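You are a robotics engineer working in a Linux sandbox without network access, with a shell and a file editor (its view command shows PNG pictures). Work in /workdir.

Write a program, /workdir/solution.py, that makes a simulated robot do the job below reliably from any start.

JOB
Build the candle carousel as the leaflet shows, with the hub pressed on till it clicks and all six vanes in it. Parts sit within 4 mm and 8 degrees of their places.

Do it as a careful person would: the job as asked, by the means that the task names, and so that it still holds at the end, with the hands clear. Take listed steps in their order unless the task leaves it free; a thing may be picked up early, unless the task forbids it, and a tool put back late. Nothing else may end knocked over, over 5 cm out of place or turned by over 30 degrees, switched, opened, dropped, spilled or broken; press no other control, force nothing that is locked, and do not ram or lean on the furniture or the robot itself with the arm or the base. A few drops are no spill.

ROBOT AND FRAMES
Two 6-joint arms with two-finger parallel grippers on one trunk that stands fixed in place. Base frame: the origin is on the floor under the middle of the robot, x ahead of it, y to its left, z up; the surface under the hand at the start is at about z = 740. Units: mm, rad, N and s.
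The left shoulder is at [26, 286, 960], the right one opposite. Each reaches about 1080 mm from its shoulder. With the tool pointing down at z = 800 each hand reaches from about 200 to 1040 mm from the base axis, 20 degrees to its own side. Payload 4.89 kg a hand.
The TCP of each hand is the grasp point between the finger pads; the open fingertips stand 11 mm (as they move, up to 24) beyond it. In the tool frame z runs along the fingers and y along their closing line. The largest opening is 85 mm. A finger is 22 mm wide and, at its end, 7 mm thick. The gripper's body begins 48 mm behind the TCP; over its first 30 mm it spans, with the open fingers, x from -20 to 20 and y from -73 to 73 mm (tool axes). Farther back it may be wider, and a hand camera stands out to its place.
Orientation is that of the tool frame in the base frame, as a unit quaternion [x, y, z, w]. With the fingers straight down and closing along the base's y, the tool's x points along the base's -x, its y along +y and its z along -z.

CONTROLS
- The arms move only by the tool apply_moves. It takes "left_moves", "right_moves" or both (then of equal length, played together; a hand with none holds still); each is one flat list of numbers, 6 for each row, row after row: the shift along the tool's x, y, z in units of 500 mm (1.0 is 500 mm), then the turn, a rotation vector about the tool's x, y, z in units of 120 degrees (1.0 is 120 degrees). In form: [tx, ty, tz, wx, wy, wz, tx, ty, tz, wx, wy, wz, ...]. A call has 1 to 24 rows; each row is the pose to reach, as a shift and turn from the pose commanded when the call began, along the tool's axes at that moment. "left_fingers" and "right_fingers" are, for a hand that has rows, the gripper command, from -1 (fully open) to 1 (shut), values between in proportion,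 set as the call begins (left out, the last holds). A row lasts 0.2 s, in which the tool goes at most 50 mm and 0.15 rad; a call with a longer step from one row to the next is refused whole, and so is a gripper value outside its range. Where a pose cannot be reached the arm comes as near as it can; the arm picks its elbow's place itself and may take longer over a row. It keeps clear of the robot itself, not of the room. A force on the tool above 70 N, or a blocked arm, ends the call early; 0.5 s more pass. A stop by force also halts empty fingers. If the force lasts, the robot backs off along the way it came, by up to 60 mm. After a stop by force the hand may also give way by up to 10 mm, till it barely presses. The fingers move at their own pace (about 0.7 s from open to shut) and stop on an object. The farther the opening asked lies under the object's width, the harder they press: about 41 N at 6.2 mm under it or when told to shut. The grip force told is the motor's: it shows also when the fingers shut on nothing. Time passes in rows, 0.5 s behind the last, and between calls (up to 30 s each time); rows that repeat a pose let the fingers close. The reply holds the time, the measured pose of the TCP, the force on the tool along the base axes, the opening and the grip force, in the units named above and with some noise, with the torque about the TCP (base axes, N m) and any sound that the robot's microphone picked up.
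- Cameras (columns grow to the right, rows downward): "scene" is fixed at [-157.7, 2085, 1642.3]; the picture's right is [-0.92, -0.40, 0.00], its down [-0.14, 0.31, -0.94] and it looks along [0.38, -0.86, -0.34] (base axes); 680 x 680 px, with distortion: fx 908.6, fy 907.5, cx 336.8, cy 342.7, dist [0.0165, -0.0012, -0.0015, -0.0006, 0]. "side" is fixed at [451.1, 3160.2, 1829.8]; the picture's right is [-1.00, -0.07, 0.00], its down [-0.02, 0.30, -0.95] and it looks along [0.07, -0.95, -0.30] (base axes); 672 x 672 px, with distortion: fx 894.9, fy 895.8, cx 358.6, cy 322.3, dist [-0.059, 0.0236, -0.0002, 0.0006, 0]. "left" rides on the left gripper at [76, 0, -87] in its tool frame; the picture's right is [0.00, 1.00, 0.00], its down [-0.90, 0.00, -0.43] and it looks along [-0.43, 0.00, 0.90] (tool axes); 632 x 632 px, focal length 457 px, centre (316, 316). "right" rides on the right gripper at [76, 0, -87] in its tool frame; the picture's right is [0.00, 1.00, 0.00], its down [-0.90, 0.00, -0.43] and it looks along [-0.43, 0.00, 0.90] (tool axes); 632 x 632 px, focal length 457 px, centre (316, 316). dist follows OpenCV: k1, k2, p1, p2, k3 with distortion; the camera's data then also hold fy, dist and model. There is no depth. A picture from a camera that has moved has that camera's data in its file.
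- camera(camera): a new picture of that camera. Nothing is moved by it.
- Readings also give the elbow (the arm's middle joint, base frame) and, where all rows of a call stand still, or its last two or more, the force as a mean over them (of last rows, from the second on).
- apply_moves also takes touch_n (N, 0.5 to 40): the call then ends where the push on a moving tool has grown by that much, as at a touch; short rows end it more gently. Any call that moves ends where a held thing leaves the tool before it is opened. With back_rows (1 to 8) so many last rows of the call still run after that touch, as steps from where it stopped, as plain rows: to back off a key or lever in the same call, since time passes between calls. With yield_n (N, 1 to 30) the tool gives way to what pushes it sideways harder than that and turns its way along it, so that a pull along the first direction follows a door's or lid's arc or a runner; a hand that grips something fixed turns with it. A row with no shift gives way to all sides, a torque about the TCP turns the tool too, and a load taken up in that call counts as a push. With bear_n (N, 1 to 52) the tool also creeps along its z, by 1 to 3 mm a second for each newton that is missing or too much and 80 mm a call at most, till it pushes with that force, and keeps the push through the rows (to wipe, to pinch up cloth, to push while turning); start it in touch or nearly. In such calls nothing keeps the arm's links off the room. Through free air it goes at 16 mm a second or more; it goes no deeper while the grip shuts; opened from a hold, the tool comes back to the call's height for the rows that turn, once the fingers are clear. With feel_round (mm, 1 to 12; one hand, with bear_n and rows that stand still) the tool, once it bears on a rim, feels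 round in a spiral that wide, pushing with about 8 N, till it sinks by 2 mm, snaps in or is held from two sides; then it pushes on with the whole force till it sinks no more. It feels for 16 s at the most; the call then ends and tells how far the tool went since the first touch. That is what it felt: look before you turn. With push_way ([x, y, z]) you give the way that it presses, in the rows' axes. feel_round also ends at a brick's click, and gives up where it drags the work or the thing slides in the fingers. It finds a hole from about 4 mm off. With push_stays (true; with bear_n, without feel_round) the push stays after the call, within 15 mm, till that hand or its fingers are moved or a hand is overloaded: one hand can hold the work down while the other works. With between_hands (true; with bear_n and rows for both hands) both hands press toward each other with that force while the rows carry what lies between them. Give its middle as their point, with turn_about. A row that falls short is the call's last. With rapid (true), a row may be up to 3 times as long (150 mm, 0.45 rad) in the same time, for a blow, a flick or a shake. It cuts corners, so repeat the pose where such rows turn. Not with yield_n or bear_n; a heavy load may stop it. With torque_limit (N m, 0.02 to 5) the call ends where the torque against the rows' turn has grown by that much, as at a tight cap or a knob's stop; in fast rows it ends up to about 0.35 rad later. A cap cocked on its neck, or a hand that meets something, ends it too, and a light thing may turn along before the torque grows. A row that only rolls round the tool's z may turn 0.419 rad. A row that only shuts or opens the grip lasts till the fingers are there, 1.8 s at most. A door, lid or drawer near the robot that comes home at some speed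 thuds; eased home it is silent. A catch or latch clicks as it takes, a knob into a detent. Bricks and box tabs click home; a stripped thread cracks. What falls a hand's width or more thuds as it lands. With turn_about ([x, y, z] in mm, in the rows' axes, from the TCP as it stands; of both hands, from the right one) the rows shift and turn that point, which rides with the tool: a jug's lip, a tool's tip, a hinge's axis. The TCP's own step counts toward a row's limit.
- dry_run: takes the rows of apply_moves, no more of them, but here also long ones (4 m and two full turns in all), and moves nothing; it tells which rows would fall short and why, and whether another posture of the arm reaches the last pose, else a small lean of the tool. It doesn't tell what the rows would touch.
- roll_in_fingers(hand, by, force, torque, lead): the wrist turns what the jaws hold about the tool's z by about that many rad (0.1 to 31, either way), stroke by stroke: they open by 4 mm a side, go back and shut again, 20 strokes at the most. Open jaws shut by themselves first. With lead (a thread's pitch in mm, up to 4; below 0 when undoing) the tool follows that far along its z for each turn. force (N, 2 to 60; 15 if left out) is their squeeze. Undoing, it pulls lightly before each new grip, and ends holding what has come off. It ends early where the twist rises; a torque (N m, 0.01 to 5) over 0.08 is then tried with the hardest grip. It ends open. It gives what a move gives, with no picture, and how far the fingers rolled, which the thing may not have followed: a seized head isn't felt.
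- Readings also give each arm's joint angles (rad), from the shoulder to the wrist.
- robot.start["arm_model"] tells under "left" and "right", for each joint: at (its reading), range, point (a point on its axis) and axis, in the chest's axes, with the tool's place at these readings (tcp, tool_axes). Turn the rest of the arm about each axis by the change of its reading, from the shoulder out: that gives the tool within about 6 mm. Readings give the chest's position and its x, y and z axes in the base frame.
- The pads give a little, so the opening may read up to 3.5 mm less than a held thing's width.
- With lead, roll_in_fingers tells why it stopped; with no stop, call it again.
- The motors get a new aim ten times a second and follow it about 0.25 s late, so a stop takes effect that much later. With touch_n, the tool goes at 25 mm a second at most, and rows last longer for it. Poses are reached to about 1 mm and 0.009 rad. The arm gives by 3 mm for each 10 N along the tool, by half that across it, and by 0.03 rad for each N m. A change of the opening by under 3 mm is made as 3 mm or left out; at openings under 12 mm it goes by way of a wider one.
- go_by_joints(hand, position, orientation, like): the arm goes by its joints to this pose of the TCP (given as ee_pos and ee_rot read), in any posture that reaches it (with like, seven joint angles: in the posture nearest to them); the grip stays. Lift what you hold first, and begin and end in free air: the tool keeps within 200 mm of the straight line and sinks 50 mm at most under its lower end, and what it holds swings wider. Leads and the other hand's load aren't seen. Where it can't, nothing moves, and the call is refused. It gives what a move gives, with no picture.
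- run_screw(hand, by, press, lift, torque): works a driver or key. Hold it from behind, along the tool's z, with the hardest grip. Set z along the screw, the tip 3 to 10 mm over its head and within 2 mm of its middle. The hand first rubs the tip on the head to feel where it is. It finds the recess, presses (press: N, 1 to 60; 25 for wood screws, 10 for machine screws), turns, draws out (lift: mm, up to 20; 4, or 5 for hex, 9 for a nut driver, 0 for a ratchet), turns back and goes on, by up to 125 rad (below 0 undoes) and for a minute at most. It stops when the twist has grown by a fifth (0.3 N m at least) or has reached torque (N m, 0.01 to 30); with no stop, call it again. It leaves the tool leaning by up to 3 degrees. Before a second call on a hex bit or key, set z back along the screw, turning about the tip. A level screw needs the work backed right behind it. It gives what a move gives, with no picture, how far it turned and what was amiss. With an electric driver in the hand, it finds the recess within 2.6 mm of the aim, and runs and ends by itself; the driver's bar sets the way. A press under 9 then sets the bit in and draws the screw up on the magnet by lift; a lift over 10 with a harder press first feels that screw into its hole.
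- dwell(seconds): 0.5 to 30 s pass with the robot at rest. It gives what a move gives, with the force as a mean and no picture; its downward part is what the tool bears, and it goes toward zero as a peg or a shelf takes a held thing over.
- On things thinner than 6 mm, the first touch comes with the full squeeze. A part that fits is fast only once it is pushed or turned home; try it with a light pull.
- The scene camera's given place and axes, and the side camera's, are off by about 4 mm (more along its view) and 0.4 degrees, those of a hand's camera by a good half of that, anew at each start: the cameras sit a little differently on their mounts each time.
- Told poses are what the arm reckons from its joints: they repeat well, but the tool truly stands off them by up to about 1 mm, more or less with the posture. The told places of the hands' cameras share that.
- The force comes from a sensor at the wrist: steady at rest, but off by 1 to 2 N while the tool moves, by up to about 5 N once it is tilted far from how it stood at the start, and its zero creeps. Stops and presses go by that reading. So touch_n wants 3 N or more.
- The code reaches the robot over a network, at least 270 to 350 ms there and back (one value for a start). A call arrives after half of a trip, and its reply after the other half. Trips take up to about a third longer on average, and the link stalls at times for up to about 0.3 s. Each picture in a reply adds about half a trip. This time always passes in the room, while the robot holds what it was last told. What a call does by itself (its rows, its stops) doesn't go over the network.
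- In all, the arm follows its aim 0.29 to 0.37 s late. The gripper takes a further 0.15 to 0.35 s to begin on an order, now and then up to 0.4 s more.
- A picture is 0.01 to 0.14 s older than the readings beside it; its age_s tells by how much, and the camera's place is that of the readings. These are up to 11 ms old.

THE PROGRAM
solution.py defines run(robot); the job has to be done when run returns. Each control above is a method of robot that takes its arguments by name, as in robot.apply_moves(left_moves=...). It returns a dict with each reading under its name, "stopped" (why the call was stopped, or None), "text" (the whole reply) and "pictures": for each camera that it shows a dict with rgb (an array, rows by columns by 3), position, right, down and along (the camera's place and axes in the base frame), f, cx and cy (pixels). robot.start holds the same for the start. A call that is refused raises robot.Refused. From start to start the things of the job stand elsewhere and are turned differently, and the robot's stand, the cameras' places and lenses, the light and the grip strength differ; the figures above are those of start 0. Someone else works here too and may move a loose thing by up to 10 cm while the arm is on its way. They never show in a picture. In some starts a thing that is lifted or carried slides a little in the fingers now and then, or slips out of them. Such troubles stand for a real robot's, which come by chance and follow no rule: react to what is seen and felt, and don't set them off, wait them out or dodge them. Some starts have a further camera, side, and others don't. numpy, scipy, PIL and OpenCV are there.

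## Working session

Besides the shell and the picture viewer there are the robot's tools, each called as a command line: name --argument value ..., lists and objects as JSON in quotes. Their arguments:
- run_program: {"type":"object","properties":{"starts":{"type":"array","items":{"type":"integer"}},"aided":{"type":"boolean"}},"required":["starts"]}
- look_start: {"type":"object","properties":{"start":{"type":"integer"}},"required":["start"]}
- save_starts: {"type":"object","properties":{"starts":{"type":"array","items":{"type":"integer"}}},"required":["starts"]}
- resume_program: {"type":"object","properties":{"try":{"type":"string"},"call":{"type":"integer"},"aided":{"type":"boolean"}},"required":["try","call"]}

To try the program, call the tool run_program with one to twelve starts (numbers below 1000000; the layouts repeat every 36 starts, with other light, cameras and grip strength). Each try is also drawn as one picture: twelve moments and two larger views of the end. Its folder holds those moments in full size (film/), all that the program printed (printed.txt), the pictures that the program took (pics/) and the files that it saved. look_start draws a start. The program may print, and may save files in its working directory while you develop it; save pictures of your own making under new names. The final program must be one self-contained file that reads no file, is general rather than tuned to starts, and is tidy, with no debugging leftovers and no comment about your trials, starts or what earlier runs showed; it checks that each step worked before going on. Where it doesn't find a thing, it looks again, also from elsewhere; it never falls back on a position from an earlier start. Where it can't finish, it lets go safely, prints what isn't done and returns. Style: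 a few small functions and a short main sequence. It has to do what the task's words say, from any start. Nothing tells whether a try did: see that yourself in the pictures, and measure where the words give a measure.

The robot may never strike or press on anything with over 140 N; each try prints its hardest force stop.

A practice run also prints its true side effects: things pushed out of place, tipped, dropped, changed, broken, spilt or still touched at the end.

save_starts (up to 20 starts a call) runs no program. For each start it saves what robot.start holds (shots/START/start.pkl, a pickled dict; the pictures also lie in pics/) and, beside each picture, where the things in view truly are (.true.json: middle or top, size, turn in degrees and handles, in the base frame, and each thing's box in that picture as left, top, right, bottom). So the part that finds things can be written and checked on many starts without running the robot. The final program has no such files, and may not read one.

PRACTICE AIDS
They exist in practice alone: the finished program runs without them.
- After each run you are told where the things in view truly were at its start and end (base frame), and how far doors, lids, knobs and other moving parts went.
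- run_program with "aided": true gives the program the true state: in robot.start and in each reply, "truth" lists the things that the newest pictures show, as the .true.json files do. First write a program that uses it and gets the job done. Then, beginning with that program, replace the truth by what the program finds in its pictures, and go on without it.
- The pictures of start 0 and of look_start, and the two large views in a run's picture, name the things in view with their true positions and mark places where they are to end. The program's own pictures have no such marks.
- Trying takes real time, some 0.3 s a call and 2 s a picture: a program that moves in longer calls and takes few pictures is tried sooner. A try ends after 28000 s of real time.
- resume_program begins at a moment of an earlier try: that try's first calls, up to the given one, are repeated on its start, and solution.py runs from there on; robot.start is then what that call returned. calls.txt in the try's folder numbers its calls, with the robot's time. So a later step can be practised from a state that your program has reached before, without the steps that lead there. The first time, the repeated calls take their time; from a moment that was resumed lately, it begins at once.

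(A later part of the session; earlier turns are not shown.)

```bash
cd /workdir && cat src/e_robot.py src/f_plan.py
```

```text
# ---------------------------------------------------------------- the arms

DOWN = turn("y", 180)
PAN_AXIS = np.array([60.0, -420, 960])
LOWEST, HIGHEST = np.array([[-100, -60, 14, -75, -65, -170, 35], [100, 105, 158, 75, 65, 170, 235]])


class Trouble(Exception):
    """A step went otherwise than planned."""


class Hand:
    """An arm with its gripper and camera. The left arm is the right one mirrored.

    A posture holds, in degrees: pan, shoulder, elbow, the tool's lean in and out of the arm's plane, and its roll.
    """

    def __init__(self, side):
        self.side, self.mirror = side, np.diag([1.0, -1 if side == "left" else 1, 1, 1])
        self.mount_error, self.load, self.load_gap, self.unrest = np.eye(4), None, 0, 0

    def read(self, reply):
        self.at = pose(reply[self.side + "_ee_pos"], Rotation.from_quat(reply[self.side + "_ee_rot"]).as_matrix())
        self.gap = reply[self.side + "_finger_gap"]

    @property
    def body(self):
        return [Thing("hand", self.at, shape) for shape in (gripper(round(self.gap)), HOUSING)]

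    def downward(self, x, outward, z, yaw=0):
        """The pose with the fingers down, that far out on the hand's own side."""
        return self.mirror @ shift(x, -outward, z) @ turn("z", yaw) @ DOWN @ self.mirror

    def posture(self, at):
        at = self.mirror @ at @ self.mirror
        x, y, z = at[:3, 3] - 242 * at[:3, 2] - PAN_AXIS
        radius = np.sqrt(max(x * x + y * y - 134 ** 2, 1))
        pan = np.degrees(np.arctan2(y, x) - np.arctan2(134, radius))
        axes = (turn("z", -pan) @ at)[:3, :3]
        lean = np.arctan2(-axes[0, 2], -axes[2, 2])
        out, up = radius - 100 * np.cos(lean), z + 100 * np.sin(lean)
        elbow = np.arccos(min(max((out ** 2 + up ** 2 - 425 ** 2 - 392 ** 2) / (2 * 425 * 392), -1), 1))
        shoulder = np.arctan2(out, up) - np.arctan2(392 * np.sin(elbow), 425 + 392 * np.cos(elbow))
        forward = np.array([np.cos(lean), 0, -np.sin(lean)]) @ axes
        aside, roll = np.arctan2(axes[1, 2], norm(axes[::2, 2])), np.arctan2(forward[1], -forward[0])
        return np.append(pan, np.degrees([shoulder, elbow, lean, aside, roll]))

    def chain(self, posture):
        """The poses of the elbow, the three wrist joints and the tool."""
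        pan, shoulder, elbow, lean, aside, roll = posture
        links = [pose(PAN_AXIS) @ turn("z", pan) @ turn("y", shoulder) @ shift(z=425), turn("y", elbow) @ shift(z=392),
                 shift(y=134), turn("y", lean - shoulder - elbow) @ shift(100),
                 turn("x", aside) @ DOWN @ turn("z", roll) @ shift(z=242)]
        return self.mirror @ np.array(list(itertools.accumulate(links, np.matmul))) @ self.mirror

    def climb(self, at, height, aside=0):
        """Two lists of tool poses that lead up to the height: straight while the arm reaches, then aside and drawn in."""
        rises = np.linspace(max(height - at[2, 3], 0), 0, 16)
        top = next((shift(z=z) @ at for z in rises if slack(self.posture(shift(z=z) @ at)) > 0), at)
        if top[2, 3] > height - 1:
            return line(at, top), [top]
        steps = [self.posture(top), [aside, 0, 0, 0, 0, 0], [0, (top[2, 3] - height) / 13, 0, 0, 0, 0]]
        return line(at, top), [top] + self.sweep(np.cumsum(steps, axis=0))

    def sweep(self, postures):
        """Tool poses a row apart while the joints go through the postures; it pauses at each of them."""
        poses = []
        for start, end in zip(postures, postures[1:]):
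            rough = [self.chain(posture)[-1] for posture in np.linspace(start, end, 6)]
            count = int(5 * max(map(rows_between, rough, rough[1:])) + 0.99)
            poses += [self.chain(posture)[-1] for posture in np.linspace(start, end, count + 1)[1:]]
            poses += poses[-1:] * (count > 0)
        return poses or [self.chain(postures[-1])[-1]]


def slack(posture):
    """How many degrees the posture stays within the limits of the joints."""
    angles = np.append(posture, posture[1] + posture[2] - posture[3])
    return min((angles - LOWEST).min(), (HIGHEST - angles).min())


def rows_between(start, end, step=45):
    move = untwist(inv(start) @ end)
    return max(norm(move[:3]) / step, norm(move[3:]) / 0.135)


def line(start, end, step=45):
    """Tool poses a row apart on the straight way to the end."""
    count, move = int(rows_between(start, end, step)) + 1, untwist(inv(start) @ end)
    return [start @ twist(move * (i + 1) / count) for i in range(count)]


def bridged(path):
    """The poses after the first, with more of them put in wherever a step is too long for a row."""
    return [at for start, end in zip(path, path[1:]) for at in (line(start, end) if rows_between(start, end) > 1.08 else [end])]


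class Bench:
    """The robot, and what it knows of the things on the table."""

    def __init__(self, robot):
        self.robot, self.hands, self.things, self.clicked = robot, [Hand(side) for side in SIDES], [], False
        self.read(robot.start)

    def read(self, reply):
        self.reply = reply
        self.clicked |= bool(re.search("heard:.*(snap|click)", reply.get("text", "")))
        for hand in self.hands:
            hand.read(reply)

    def other(self, hand):
        return self.hands[hand is self.hands[0]]

    def around(self, hand, *but):
        """What can be in the way of a hand or of its camera."""
        return [thing for thing in self.things if thing not in but] + self.other(hand).body

    def play(self, paths, gap=None, **options):
        """Runs the hands along their paths together. Returns why it was stopped, or None."""
        paths = {hand: bridged([hand.at] + path) for hand, path in paths.items()}
        done, count, stopped = 0, max(map(len, paths.values())), None
        while done < count and not stopped:
            moves = np.array([[untwist(inv(hand.at) @ at) for at in (path + path[-1:] * count)[done:count][:24]]
                              for hand, path in paths.items()])
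            turns = norm(np.diff(moves[:, :, 3:], axis=1), axis=2).max(0)
            rows = 1 + np.argmax(np.append(turns, 1) > 0.147)
            for hand, move in zip(paths, moves / np.repeat([500, np.radians(120)], 3)):
                options[hand.side + "_moves"] = move[:rows].ravel().tolist()
                if gap is not None:
                    options[hand.side + "_fingers"] = float(np.clip(1 - 2 * gap / 85, -1, 1))
            self.read(self.robot.apply_moves(**options))
            done, stopped = done + rows, self.reply["stopped"]
            if stopped and "touch_n" not in options:
                self.read(self.robot.dwell(seconds=1))
            self.check_loads()
        return stopped

    def check_loads(self):
        for hand in self.hands:
            if hand.load and hand.gap < 0.4 * hand.load_gap:
                lost, hand.load = hand.load, None
                self.things.remove(lost)
                raise Trouble(f"the {lost.kind} slipped out of the fingers")

    def move(self, hand, goal, gap=None, step=45, **options):
        """Goes straight to the goal."""
        return self.play({hand: line(hand.at, goal, step)}, gap, **options)

    def look(self, hand):
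        view = View(self.robot.camera(camera=hand.side)["pictures"][hand.side], hand)
        hand.at = view.told @ inv(MOUNT)
        return view


# ---------------------------------------------------------------- planning

Grip = collections.namedtuple("Grip", "tool width cost")
Place = collections.namedtuple("Place", "holder local depth")
Reach = collections.namedtuple("Reach", "cost hand grip spin place")
Plan = collections.namedtuple("Plan", "pick put meeting")
BERTH, ROOMY, TIGHT, MOST_COST = 20.0, 10.0, 1.5, 40
SPARE_GAP, PICK_RISE, BACK_OFF, HUB_STEP, SLIDE = 14, 60, 55, 30, 80


def grips(at, width, depths, pitches=(0, -15, 15, -22, 22, -30, 30, -45, 45, -60, 60), yaws=(0,), cost=0.0):
    """Grips that close along the y axis of the pose and come from above it, the fingertips a depth beyond it."""
    return [Grip(at @ turn("z", yaw) @ turn("y", pitch) @ DOWN @ shift(z=depth - fingertip(width)), width,
                 cost + abs(pitch) / 10 + (depths[0] - depth) / 2 + 3 * ((pitch > 20) if yaw < 180 else (pitch < -20)))
            for pitch in pitches for yaw in yaws for depth in depths]


def peg_grips(roll):
    """Grips across the peg of a vane that is rolled over by about this angle."""
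    cos = np.cos(np.radians(roll))
    at = turn("x", -roll) @ shift(0, np.sign(roll) * (14.5 + 6 * abs(cos)), -12 * cos) @ turn("z", 90)
    return grips(at, 8, [4, 2.5, 1], [0], (0, 180))


def side_grips(*spots):
    """Grips across a round part that lies on its side; each spot is a height along it and its width there.

    The first of them lets the hand stand the part up.
    """
    z, width = spots[0]
    return grips(shift(z=z), width, [5, 3, 0], [60], cost=-15) + [
        grip for rank, (z, width) in enumerate(spots)
        for grip in grips(shift(z=z), width, [5, 2], [-60, -75, 75, 90, 105, -105, 120], cost=3 * rank - 6)]


def end_grips(length):
    return [grip for x in (0, -6, 6) for grip in grips(shift(x, 0, length / 2) @ turn("x", 90), length, [5], [0], cost=15)]


GRIPS = {
    "base": grips(shift(80, 0, 38), 20, [6], [0, -15, 15], (0, 90, 180, 270)),
    "turntable": grips(shift(z=140), 12, [14]) + grips(shift(z=70), 12, [12], [-45, -60], cost=4),
    "snowman": grips(shift(z=50), 19, [9, 6]),
    "tree": grips(shift(z=33), 24, [7, 4], [0, -15, 15, -22, 22, -30, 30]),
    "candle": grips(shift(z=48), 14, [14]) + grips(shift(z=45), 14, [-1], [-45, 45, -60, 60], cost=8),
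    "post": grips(shift(z=121), 18, [13]) + grips(shift(z=72), 16, [12, 0], [-45, -60, 60], cost=4),
    "yoke": grips(shift(32, 0, 6), 24, [4.5, 2, -1], [0, -15, 15, -30, 30], (0, 180)),
    "hub": grips(shift(z=9), 58, [7, 4, 1], [0, -15, 15, -30, 30]),
    "vane": [grip for yaw, cost in ((0, 0), (180, 4))
             for grip in grips(shift(17.5, 0, 6), 12, [4.5, 2, -1], [0, -15, 15, -30, 30, -45, 45], [yaw], cost)],
}
# Grips on a fallen vane that leave its arm free for the other hand.
PASSING_GRIPS = sum(map(peg_grips, [*range(-126, -35, 15), *range(62, 138, 15)]), []) + [
    grip for roll in (-90, 90)
    for grip in grips(shift(-7, 0, -1) @ turn("x", -roll), 27, [4, 2.5, 1], [0, -10, 10, -25, 25], (0, 180), 2)]
# Grips that only serve to move a fallen part into the open.
LIFTING_GRIPS = {
    "turntable": side_grips((70, 12), (100, 12)),
    "snowman": side_grips((27, 26), (8, 22)) + end_grips(64),
    "tree": side_grips((18, 27), (10, 26), (33, 26)) + end_grips(63),
    "candle": side_grips((35, 14), (8, 14), (55, 14)) + end_grips(69),
    "post": side_grips((72, 16), (20, 18), (122, 18)),
    "vane": PASSING_GRIPS + [grip for roll in (-90, 90, 180) for grip in grips(
        shift(20, 0, 6) @ turn("x", -roll), 12, [4, 2, 0, -2], [0, -15, 15, -30, 30, -45, 45], (0, 180))],
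}
# Grips with the lowest edge of the fingertips at the origin.
PINCHES = [Grip(turn("y", pitch) @ DOWN @ shift(11 * np.sign(pitch), 0, -fingertip(14)), width, abs(pitch) / 10 + width / 10)
           for pitch in (0, -25, 25, -45, 45) for width in (0, 16, 34)]
SPINS = {kind: around({"base": 4, "yoke": 4, "vane": 1}.get(kind, 24), 0) for kind in GRIPS}


def seat(place):
    return place.holder.at @ place.local if place.holder else place.local


def free_places(kind, things):
    name, seats, depth = SEATS[kind]
    places = [Place(holder, at, depth) for holder in of_kind(things, name) for at in seats]
    return [place for place in places if not any(thing.done and offset(thing.at, seat(place)) < 10 for thing in things)]


def sits_in(part, place):
    error, period = inv(seat(place)) @ part.at, {"yoke": 90, "vane": 360}.get(part.kind, 1)
    yaw = (heading(error[:, 0]) + period / 2) % period - period / 2
    return norm(error[:3, 3]) < 3.5 and angle(error[:3, 2], UP) < 6 and abs(yaw) < 7


class Room:
    """What a hand must keep clear of: a floor, and points all over the things."""

    def __init__(self, things, floor=TABLE + 0.7):
        self.points, self.floor = np.vstack([thing.points for thing in things]), floor

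    def distance(self, shape, at, cap):
        corners = apply(at, shape.corners)
        near = self.points[self.points[:, 2] > corners[:, 2].min() - cap]
        near = near[((near > corners.min(0) - cap) & (near < corners.max(0) + cap)).all(1)]
        return shape.distance(apply(inv(at), near)).min(initial=cap) if corners[:, 2].min() > self.floor else 0

    def clearance(self, hand, at, gap, cap=ROOMY):
        """How near a hand at the pose, or its wrist, comes to anything, up to the cap."""
        wrist = hand.chain(hand.posture(at))[1:4, :3, 3]
        high = self.points[self.points[:, 2] > wrist[:, 2].min() - 65 - cap]
        return min(self.distance(gripper(round(gap)), at, cap), self.distance(HOUSING, at, cap + 3) - 3,
                   norm(high[:, None] - wrist, axis=2).min(initial=1e3) - 65)


def route(hand, goal, gap, things):
    """Tool poses to the goal: up as far as it takes to be clear of everything, across, and down."""
    room, routes = Room(things, TABLE + 40), []
    if rows_between(hand.at, goal, 20) < 0.5 and abs(gap - hand.gap) < 1:
        return [goal]

    def margin(path):
        loads = [room.distance(crate(hand.load.shape), at @ hand.load.local, BERTH) for at in path if hand.load]
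        return min(loads + [room.clearance(hand, at, gap, BERTH) for at in path])

    def climb(at, height):
        return max((hand.climb(at, height, aside) for aside in (0, -5, 5)), key=lambda way: margin(way[1][1:] or [at]))

    for height in min(hand.at[2, 3], goal[2, 3]) + np.array([0, 40, 80, 120, 150, 180, 220, 270, 330]):
        (up, out), (down, back) = climb(hand.at, height), climb(goal, height)
        across = out + hand.sweep([hand.posture(out[-1]), hand.posture(back[-1])]) + back[::-1]
        routes.append((margin(across), up + across + down[-2::-1] + [goal]))
        if routes[-1][0] > BERTH - 1:
            break
    return max(routes, key=lambda each: each[0])[1]


def strain(hand, at, further):
    """What it costs the arm to stand at the pose and to go on to a further one; infinite if it can't.

    An empty hand keeps a reserve, since a part never sits in the fingers quite as planned.
    After failures chance has a share in the cost, so that another way gets tried.
    """
    first, second = hand.posture(at), hand.posture(further)
    elbow = min(first[2], second[2])
    spare = min(slack(first), slack(second)) + 4 if hand.load else min(slack(first) - 4, slack(second) - 4, elbow - 24)
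    if spare < 0 or abs(first - second).max() > 60:
        return np.inf
    return max(0, 40 - elbow) / 5 + abs(first[5]) / 60 + norm(first[3:5]) / 30 + hand.unrest * random.random()


def best_reach(hand, grip, goals, room, rise, limit=MOST_COST):
    """The cheapest way, under the limit, to come down with this grip on one of the goals (pose, spin, place)."""
    best, tools = None, [at @ spin @ grip.tool for at, spin, _ in goals]
    costs = [strain(hand, tool, shift(z=rise) @ tool) for tool in tools]
    for i in np.argsort(costs):
        cost, clearance = costs[i], ROOMY
        for z in np.r_[np.linspace(0, rise, 5), rise + np.arange(30, 160, 30)]:
            if cost < limit:
                clearance = min(clearance, room.clearance(hand, shift(z=z) @ tools[i], grip.width + SPARE_GAP))
                cost = costs[i] + (ROOMY - clearance) ** 2 / 8 if clearance > TIGHT else np.inf
        if cost < limit:
            best, limit = Reach(cost, hand, grip, *goals[i][1:]), cost
    return best


def hover_height(part, place):
    return 105 if part.kind == "hub" else place.depth + 25


def best_pick(hand, grip, part, room, limit=MOST_COST):
    return best_reach(hand, grip, [(part.at, spin, None) for spin in SPINS[part.kind]], room, PICK_RISE, limit)


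def best_put(hand, grip, part, places, room, limit=MOST_COST):
    goals = [(seat(place), spin, place) for place in places for spin in SPINS[part.kind]]
    return best_reach(hand, grip, goals, room, hover_height(part, places[0]), limit)


def plan_direct(part, places, hands, things):
    """The cheapest way for one hand to bring the part to one of the places, or None."""
    best, limit = None, MOST_COST
    room, others = Room(things), Room([thing for thing in things if thing is not part])
    for grip, hand in itertools.product(sorted(GRIPS[part.kind], key=lambda grip: grip.cost), hands):
        pick = grip.cost < limit and best_pick(hand, grip, part, room, limit - grip.cost)
        put = pick and best_put(hand, grip, part, places, others, limit - grip.cost - pick.cost)
        if put:
            best, limit = Plan(pick, put, None), grip.cost + pick.cost + put.cost
    return best


def meeting(pick, put, things):
    """A pose for a part at which it can go from the one grip to the other, or None."""
    giver = Room([Thing("hand", pick.grip.tool @ shift(z=z), shape)
                  for shape in (gripper(pick.grip.width + SPARE_GAP), gripper(pick.grip.width), HOUSING) for z in (0, -20)], -np.inf)
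    if any(giver.distance(shape, put.grip.tool @ shift(z=z), 5) < 2.5
           for shape in (gripper(put.grip.width + SPARE_GAP), gripper(put.grip.width), HOUSING) for z in (0, -20)):
        return None
    left, right = (reach.grip.tool[:3, 2] for reach in sorted((pick, put), key=lambda reach: reach.hand.side))
    across, up = unit(right - left), -unit(right + left)
    facing, (base,) = pose(axes=np.array([np.cross(across, up), across, up])), of_kind(things, "base")
    poses = [shift(x, y, 1040) @ turn("z", yaw) @ facing for x in (560, 660) for y in (-200, 0, 200) for yaw in (-20, 0, 20)]
    costs = [sum(strain(reach.hand, at @ reach.grip.tool, at @ reach.grip.tool @ shift(z=-BACK_OFF)) for reach in (pick, put))
             + 2 * (norm((at - base.at)[:2, 3]) < 200) for at in poses]
    return poses[np.argmin(costs)] if min(costs) < MOST_COST else None


def plan_hand_over(part, places, hands, things):
    """The cheapest way for one hand to pick a vane up and for the other to put it in, or None."""
    room, others, pairs = Room(things), Room([thing for thing in things if thing is not part]), []
    for giver, taker in (hands, hands[::-1]):
        picks = list(filter(None, (best_pick(giver, grip, part, room) for grip in GRIPS["vane"] + PASSING_GRIPS)))
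        puts = picks and filter(None, (best_put(taker, grip, part, places, others) for grip in GRIPS["vane"]))
        pairs += itertools.product(picks, puts)
    for pick, put in sorted(pairs, key=lambda pair: sum(reach.cost + reach.grip.cost for reach in pair))[:150]:
        at = meeting(pick, put, things)
        if at is not None:
            return Plan(pick, put, at)
    return None


def plan_next(parts, hands, things):
    """One of the parts and a plan for it, or None. Fallen parts go first, and far places are filled first."""
    for part in sorted(parts, key=lambda thing: (thing.at[2, 2] > 0.8) + hands[0].unrest * random.random()):
        places = free_places(part.kind, things)
        if part.kind != "vane":
            places = sorted(places, key=lambda place: norm((seat(place)[:3, 3] - PAN_AXIS)[:2]))[-1:]
        plan = places and plan_direct(part, places, hands, things)
        if places and not plan and part.kind == "vane":
            plan = plan_hand_over(part, places, hands, things)
        if plan:
            return part, places, plan
    return None


@contextlib.contextmanager
def turned(hub, degrees):
    before, hub.at = hub.at, hub.at @ turn("z", degrees)
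    yield
    hub.at = before


def plan_turn(vanes, hands, things):
    """A vane in the hub, a grip on it and a turn that brings a free socket nearer to where a vane can go in."""
    hub, = of_kind(things, "hub")
    for way, steps in ((way, steps) for steps in range(1, 7) for way in (HUB_STEP, -HUB_STEP)):
        with turned(hub, way * steps):
            if not plan_next(vanes, hands, things):
                continue
        found, room, further = [], Room(things), hub.at @ turn("z", way) @ inv(hub.at)
        with turned(hub, way):
            later = Room(things)
        for vane, hand, grip in itertools.product(riders(hub, things), hands, GRIPS["vane"]):
            tool = vane.at @ grip.tool
            start = strain(hand, tool, further @ tool) < np.inf and best_pick(hand, grip, vane, room)
            end = start and best_pick(hand, grip, Thing("vane", further @ vane.at), later)
            if end:
                found.append((grip.cost + start.cost + end.cost, vane, start, way))
        if found:
            return min(found, key=lambda each: each[0])[1:]
    return None


def plan_lift(parts, hands, things):
    """One of the parts and the cheapest way to pick it up at all, or None."""
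    room = Room(things)
    found = [(part, reach) for part in parts for hand in hands
             for grip in GRIPS[part.kind] + LIFTING_GRIPS.get(part.kind, [])
             if (reach := best_pick(hand, grip, part, room))]
    return min(found, key=lambda each: each[1].cost + each[1].grip.cost, default=None)


def slides(part, hands, others):
    """Shifts that take the part to where it can be picked up and run it into nothing, the roomiest first."""
    room, ways = Room(others, -np.inf), []
    for way in (at[:3, 3] for at in around(12, SLIDE)):
        gaps = [room.distance(part.shape, pose(share * way) @ part.at, BERTH) for share in np.linspace(0, 1, 9)]
        if min(gaps) > min(gaps[0], 0) - 2 and (part.centre + way)[0] > 480:
            ways.append((sum(gaps) + 10 * hands[0].unrest * random.random(), way))
    for _, way in sorted(ways, key=lambda each: -each[0]):
        moved = Thing(part.kind, pose(way) @ part.at)
        if plan_lift([moved], hands, others + [moved]):
            yield way


def pinch_spots(part, way):
    """Where the fingers can shut to slide the part: along its length, or behind it if it is a round one."""
    spots = apply(part.at, [(x, 0, 6) for x in (0, 20, 40, 55, 70, 80)])
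    if KINDS[part.kind].rests is LYING:
        spots = [part.centre - unit(way) * (((part.centre - part.points) @ unit(way)).max() + 18)]
    return [shift(x, y, part.points[:, 2].min() + 1) for x, y, _ in spots]


def plan_slide(parts, hands, things):
    """For parts that no grip can lift: one of them, a way to pinch it where it sticks out, and a shift; or None."""
    for part in parts:
        others, found = [thing for thing in things if thing is not part], []
        room, later = Room(things), Room(others)
        for way in slides(part, hands, others):
            for hand, grip, spot in itertools.product(hands, PINCHES, pinch_spots(part, way)):
                goals = [(spot, spin, Place(None, spot, 0)) for spin in around(12, 0)]
                reach = best_reach(hand, grip, goals, room, PICK_RISE)
                if reach and best_reach(hand, grip, [(pose(way) @ spot, reach.spin, None)], later, PICK_RISE):
                    found.append((reach.cost + grip.cost, part, reach, way))
            if found:
                return min(found, key=lambda each: each[0])[1:]
    return None


def spare_spot(hand, things):
    """A point on the table, well within the hand's reach, where there is the most room."""
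    spots = np.array(list(itertools.product(range(600, 821, 20), range(-460, 461, 20))))
    spots = spots[norm(spots - apply(hand.mirror, PAN_AXIS)[:2], axis=1) < 800]
    space = cKDTree(np.vstack([thing.points for thing in things])[:, :2]).query(spots)[0]
    return np.append(spots[np.argmax(np.minimum(space, 120) - norm(spots - (680, 0), axis=1) / 20)], TABLE)


def plan_put(hand, places, things):
    """The cheapest way to bring the held part to one of the places, or None."""
    return best_put(hand, Grip(inv(hand.load.local), hand.gap, 0), hand.load, places, Room(things))


def plan_set_down(hand, spot, hands, things):
    """A way to put the held part on the spot, if possible so that it can go into its place from there; or None."""
    kind, fallback = hand.load.kind, None
    for at, yaws in stances(kind):
        places = [Place(None, pose(spot) @ yaw @ at, 15) for yaw in around(12 if len(yaws) > 1 else 1, 0)]
        reaches = filter(None, (plan_put(hand, [place], things) for place in places))
        for reach in sorted(reaches, key=lambda reach: reach.cost)[:8]:
            part, fallback = Thing(kind, seat(reach.place)), fallback or reach
            if plan_next([part], hands, things + [part]):
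                return reach
    return fallback
```

```bash
cd /workdir && cat src/a_geom.py src/b_shapes.py
```

```text
"""Builds the candle carousel: turntable, figures, candles, posts, yoke, hub and vanes.

The parts are found by colour and fitted by their edges in the hand cameras. Each one is gripped in a way that
suits both where it lies and where it goes, measured again in the fingers, lowered by touch and then checked.
Lengths are in mm, forces in N; poses are 4 x 4 matrices in the robot's base frame.
"""
import collections
import contextlib
import functools
import itertools
import re

import cv2
import numpy as np
from scipy.spatial import ConvexHull, cKDTree
from scipy.spatial.transform import Rotation

TABLE = 740.0
UP = np.array([0.0, 0.0, 1.0])
SIDES = ("left", "right")
inv, norm = np.linalg.inv, np.linalg.norm
random = np.random.default_rng(0)


# ---------------------------------------------------------------- poses

def pose(position=(0, 0, 0), axes=np.eye(3)):
    matrix = np.eye(4)
    matrix[:3, :3], matrix[:3, 3] = axes, position
    return matrix


def shift(x=0.0, y=0.0, z=0.0):
    return pose((x, y, z))


def turn(axis, degrees):
    i, j = {"x": (1, 2), "y": (2, 0), "z": (0, 1)}[axis]
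    matrix, cos, sin = np.eye(4), np.cos(np.radians(degrees)), np.sin(np.radians(degrees))
    matrix[i, i], matrix[i, j], matrix[j, i], matrix[j, j] = cos, -sin, sin, cos
    return matrix


def twist(step):
    """The pose of a shift followed by a rotation vector."""
    return pose(step[:3], Rotation.from_rotvec(step[3:]).as_matrix())


def untwist(matrix):
    return np.r_[matrix[:3, 3], Rotation.from_matrix(matrix[:3, :3]).as_rotvec()]


def apply(matrix, points):
    return np.asarray(points) @ matrix[:3, :3].T + matrix[:3, 3]


def unit(vectors):
    return vectors / (norm(vectors, axis=-1, keepdims=True) + 1e-9)


def offset(a, b):
    """How far apart two poses are."""
    return norm((a - b)[:3, 3])


def heading(vector):
    return np.degrees(np.arctan2(vector[1], vector[0]))


def angle(a, b):
    return np.degrees(np.arccos(np.clip(unit(a) @ unit(b), -1, 1)))


def around(count, radius, first=0.0):
    """Poses evenly spread on a circle, their x axes pointing outward."""
    return [turn("z", first + 360 * i / count) @ shift(radius) for i in range(count)]


# ---------------------------------------------------------------- shapes of the parts

# Shades of each colour: the logarithms of red over green, blue over green and brightness, less those of the table.
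SHADES = {
    "table": [(0, 0, 0), (0.05, 0.04, 0.4), (0, 0, -0.7), (-0.07, -0.05, -0.2)],
    "green": [(-0.42, -0.3, -0.55), (-0.25, -0.18, -0.3)],
    "red": [(1.15, 0.08, -0.3), (0.7, 0.13, 0.1), (0.48, 0.14, 0.25), (1.0, -0.1, -0.5)],
    "wood": [(0.33, -0.18, 0.1), (0.26, -0.07, 0.4), (0.37, -0.3, -0.4)],
    "brown": [(0.55, -0.14, -0.1), (0.43, -0.03, 0.1), (0.58, -0.3, -0.6)],
    "brass": [(0.42, -0.6, -0.1), (0.65, -1.2, -0.8)],
    "white": [(0.17, 0.14, 0.5), (0.2, 0.08, 0.6)],
    "black": [(0.15, 0.15, -0.6), (0.2, 0.1, -1.6)],
}
COLOURS = list(SHADES)
WOOD, WHITE, UNKNOWN = COLOURS.index("wood"), COLOURS.index("white"), len(COLOURS)


def level(outline, z, at=np.eye(4)):
    return apply(at, np.c_[outline, np.full(len(outline), z)])


def circle(radius, count=None, first=0.0):
    count = count or (24 if radius < 16 else 64)
    angles = np.radians(first) + np.arange(count) * 2 * np.pi / count
    return radius * np.c_[np.cos(angles), np.sin(angles)]


def oblong(x0, x1, y0, y1):
    return np.array([[x0, y0], [x1, y0], [x1, y1], [x0, y1]], float)


def square(half):
    return oblong(-half, half, -half, half)


def lathe(colour, profile, at=np.eye(4)):
    """A turned piece from (radius, height) pairs."""
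    count = len(circle(max(radius for radius, _ in profile)))
    return colour, np.array([level(circle(radius, count), z, at) for radius, z in profile])


def ball(colour, radius, z):
    return lathe(colour, circle(radius, 16, -56.25)[:6] + (0, z))


def prism(colour, outline, z0, z1, at=np.eye(4)):
    return colour, np.array([level(outline, z0, at), level(outline, z1, at)])


def mirrored(half):
    """A closed outline from its half below the x axis."""
    return np.array(half + [(x, -y) for x, y in reversed(half)], float)


def mixed(rows):
    """The rows in an order in which any first few are an even sample of them all."""
    return rows[np.argsort(np.arange(len(rows)) * 0.618034 % 1)]


Solid = collections.namedtuple("Solid", "planes corners centre radius")


class Shape:
    """Pieces, each a colour and a stack of outlines, and the rims of the holes in them."""

    def __init__(self, pieces, holes=(), spacing=2.5):
        self.solids, edges, skin = [], [], []
        for colour, rings in pieces:
            faces = self.face_normals(rings)
            after = np.roll(rings, -1, axis=1)
            edges += [self.sample(rings, after, faces[:-1], faces[1:], spacing),
                      self.sample(rings[:-1], rings[1:], faces[1:-1], np.roll(faces[1:-1], 1, axis=1), spacing)]
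            skin.append(self.cover(rings, faces, COLOURS.index(colour), 1.4 * spacing))
            self.solids += [self.convex(np.vstack(pair)) for pair in zip(rings, rings[1:])
                            if norm(pair[0].mean(0) - pair[1].mean(0)) > 0.9]
        for rim in holes:
            faces = np.tile(UP, (len(rim), 1))
            edges.append(self.sample(rim, np.roll(rim, -1, axis=0), faces, -faces, 0.6 * spacing))
        self.edges, self.skin = mixed(np.vstack(edges)), mixed(np.vstack(skin))
        self.points, self.colours = self.skin[:, :3], self.skin[:, 6].astype(int)
        self.corners = np.vstack([solid.corners for solid in self.solids])
        self.centre = (self.corners.min(0) + self.corners.max(0)) / 2
        self.radius = norm(self.corners - self.centre, axis=1).max()

    def distance(self, points):
        """How far each point is from the shape, negative inside; beside an edge it comes out a little short."""
        return np.min([(points @ planes[:, :3].T + planes[:, 3]).max(1) for planes, *_ in self.solids], axis=0)

    @staticmethod
    def face_normals(rings):
        after = np.roll(rings, -1, axis=1)
        walls = unit(np.cross(after[1:] - rings[:-1], rings[1:] - after[:-1]))
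        cap = np.broadcast_to(unit(rings[-1].mean(0) - rings[0].mean(0)), rings[:1].shape)
        return np.vstack([-cap, walls, cap])

    @staticmethod
    def sample(starts, ends, faces, others, spacing):
        """Rows of point, direction and the normals of the two faces that meet there."""
        starts, ends, faces, others = (a.reshape(-1, 3) for a in (starts, ends, faces, others))
        total = np.r_[0, np.cumsum(norm(ends - starts, axis=1))]
        places = np.arange(spacing / 2, total[-1], spacing)
        i = np.searchsorted(total, places) - 1
        along = unit(ends - starts)[i]
        return np.hstack([starts[i] + along * (places - total[i])[:, None], along, faces[i], others[i]])

    @staticmethod
    def cover(rings, faces, colour, spacing):
        """Rows of point, normal and colour all over the surface."""
        ends = np.broadcast_to(rings.mean(1, keepdims=True), rings.shape)
        rings = np.vstack([ends[:1], rings, ends[-1:]])
        after, rows = np.roll(rings, -1, axis=1), []
        across = int(norm(after - rings, axis=2).max() / spacing) + 2
        for k in range(len(rings) - 1):
            along = int(norm(rings[k + 1] - rings[k], axis=1).max() / spacing) + 2
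            s, t = np.meshgrid(np.linspace(0, 1, 2 * across)[:-1], np.linspace(0, 1, 2 * along))
            s, t = s.reshape(-1, 1, 1), t.reshape(-1, 1, 1)
            points = (1 - t) * ((1 - s) * rings[k] + s * after[k]) + t * ((1 - s) * rings[k + 1] + s * after[k + 1])
            rows.append(np.dstack([points, np.broadcast_to(faces[k], points.shape)]).reshape(-1, 6))
        rows = random.permutation(np.vstack(rows))
        rows = rows[np.unique(np.round(rows[:, :3] / spacing), axis=0, return_index=True)[1]]
        return np.c_[rows, np.full(len(rows), colour)]

    @staticmethod
    def convex(corners):
        centre = corners.mean(0)
        planes = np.unique(ConvexHull(corners).equations.round(4), axis=0)
        return Solid(planes, corners, centre, norm(corners - centre, axis=1).max())


CUPS, POST_HOLES, POCKETS, SOCKETS = around(4, 80), around(4, 80, 45), around(3, 36), around(6, 20)
RACK_SLOTS = [shift(x, y) for x in (-28, 28) for y in (-82.5, -27.5, 27.5, 82.5)]
TRAY_SLOTS = [shift(-15, y) for y in range(-115, 116, 46)]
ALONG_X, ALONG_Y = (pose(axes=np.roll(np.eye(3), i, axis=0)) for i in (1, 2))
FOOT = lathe("wood", [(10.2, 0), (11, 0.8), (11, 15.5)])
YOKE_BAR = mirrored([(-93, -7), (-88, -12), (88, -12), (93, -7)])

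SHAPES = {
    "base": Shape(
        [prism("brown", square(20), 0, 8), prism("brown", circle(106, 8, 22.5), 8, 28),
         lathe("brass", [(15, 28), (15, 36)])]
        + [lathe("brass", [(13.7, 28), (13.7, 29.7), (9.8, 29.7), (9.8, 44)], at) for at in CUPS],
        [level(circle(4.4), 36)] + [level(circle(7.4), 44, at) for at in CUPS]
        + [level(circle(5.4), 28, at) for at in POST_HOLES]),
    "turntable": Shape(
        [lathe("wood", [(3, 0), (4, 1), (4, 24.5)]), lathe("red", [(55, 24.5), (55, 34.5)]),
         lathe("wood", [(6, 34.5), (6, 158), (4, 158), (4, 173), (3, 174)])],
        [level(circle(12), 34.5, at) for at in POCKETS]),
    "snowman": Shape(
        [FOOT, ball("white", 12.9, 26.6), ball("white", 9.5, 45.6), lathe("red", [(7.6, 37.2), (7.6, 39)]),
         lathe("black", [(9.5, 53.6), (9.5, 55.4), (5.9, 55.4), (5.9, 63.3), (5.2, 64)])], spacing=2.0),
    "tree": Shape([FOOT, lathe("green", [(14, 19), (8.5, 33), (12, 33), (6.3, 46), (9, 46), (0.9, 63)])], spacing=2.0),
    "candle": Shape([lathe("red", [(6.2, 0), (7, 0.8), (7, 61.5), (1.5, 69)])]),
    "post": Shape(
        [lathe("wood", [(4, 0), (5, 1), (5, 14), (9, 14), (9, 27.5), (6, 32), (8.5, 37), (6.5, 43), (8.1, 60),
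                        (8.1, 83), (6.5, 100), (8.5, 106), (6, 111), (9, 115.5), (9, 129), (5, 129), (5, 142),
                        (4, 143)])]),
    "yoke": Shape(
        [prism("brown", YOKE_BAR, 0, 12, turn("z", yaw)) for yaw in (0, 90)],
        [level(circle(7), 12)] + [level(circle(6.05), 12, at) for at in CUPS]),
    "hub": Shape(
        [lathe("red", [(29, 0), (29, 18)])],
        [level(circle(4.2), 18)] + [level(square(4.3), 18, at) for at in SOCKETS]),
    "vane": Shape(
        [prism("wood", oblong(-6, 38, -6, 6), 0, 12), prism("wood", square(4), -14, 0),
         prism("wood", mirrored([(30, -7), (95, -20), (104, -12)]), -1.2, 1.2, shift(z=6) @ turn("x", 35))],
        spacing=2.0),
    "rack": Shape([prism("wood", oblong(-48, 48, -110, 110), 0, 22)]),
    "tray": Shape([prism("wood", oblong(-35, 35, -135, 135), 0, 22)], [level(square(4.4), 22, at) for at in TRAY_SLOTS]),
    "block": Shape([prism("wood", square(35), 0, 28)], [level(circle(4.4), 28)]),
    "leaflet": Shape([prism("white", oblong(0, 297, -210, 210), -8, 0, turn("y", -60))], spacing=6.0),
}

MOUNT = shift(75.7, 0, -87.4) @ turn("y", -25.49) @ turn("z", 90)


def fingertip(gap):
    """How far the fingertips stand beyond the tool's point."""
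    return np.sqrt(57.15 ** 2 - (gap / 2 - 5.3) ** 2) - 32.75


@functools.cache
def gripper(gap):
    """The fingers and the palm in the tool's frame."""
    y, z = gap / 2, fingertip(gap)
    back = [(y + 7, z - 37), (y + 14.5, z - 37), (y + 14.5, z - 7), (y + 7, z - 7)]
    links = [(10, -92), (65, -92), (65 + y / 4, -70), (y + 32, z - 45), (y + 17, z - 37), (y + 1, z - 37), (10, -48)]
    finger = [(oblong(y, y + 7, z - 37, z), 11), (back, 9), (links, 19)]
    return Shape([prism("black", oblong(-40, 40, -100, -48), -20, 20, ALONG_X)]
                 + [prism("black", edge, -half, half, turn("z", yaw) @ ALONG_X) for edge, half in finger for yaw in (0, 180)],
                 spacing=6.0)


@functools.cache
def crate(shape):
    """The box around a shape."""
    (x0, y0, z0), (x1, y1, z1) = shape.corners.min(0), shape.corners.max(0)
    return Shape([prism("wood", oblong(x0, x1, y0, y1), z0, z1)], spacing=8.0)


HOUSING = Shape([("black", np.array([level(circle(radius, 8), z) for radius, z in ((42, -250), (42, -99), (21, -80))])),
                 prism("black", oblong(-57, -20, -19, 19), -120, -81),
                 prism("black", [(-82, 68), (-93, 100), (-116, 92), (-128, 30), (-114, 30)], -17, 17, ALONG_Y)],
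                spacing=8.0)
```

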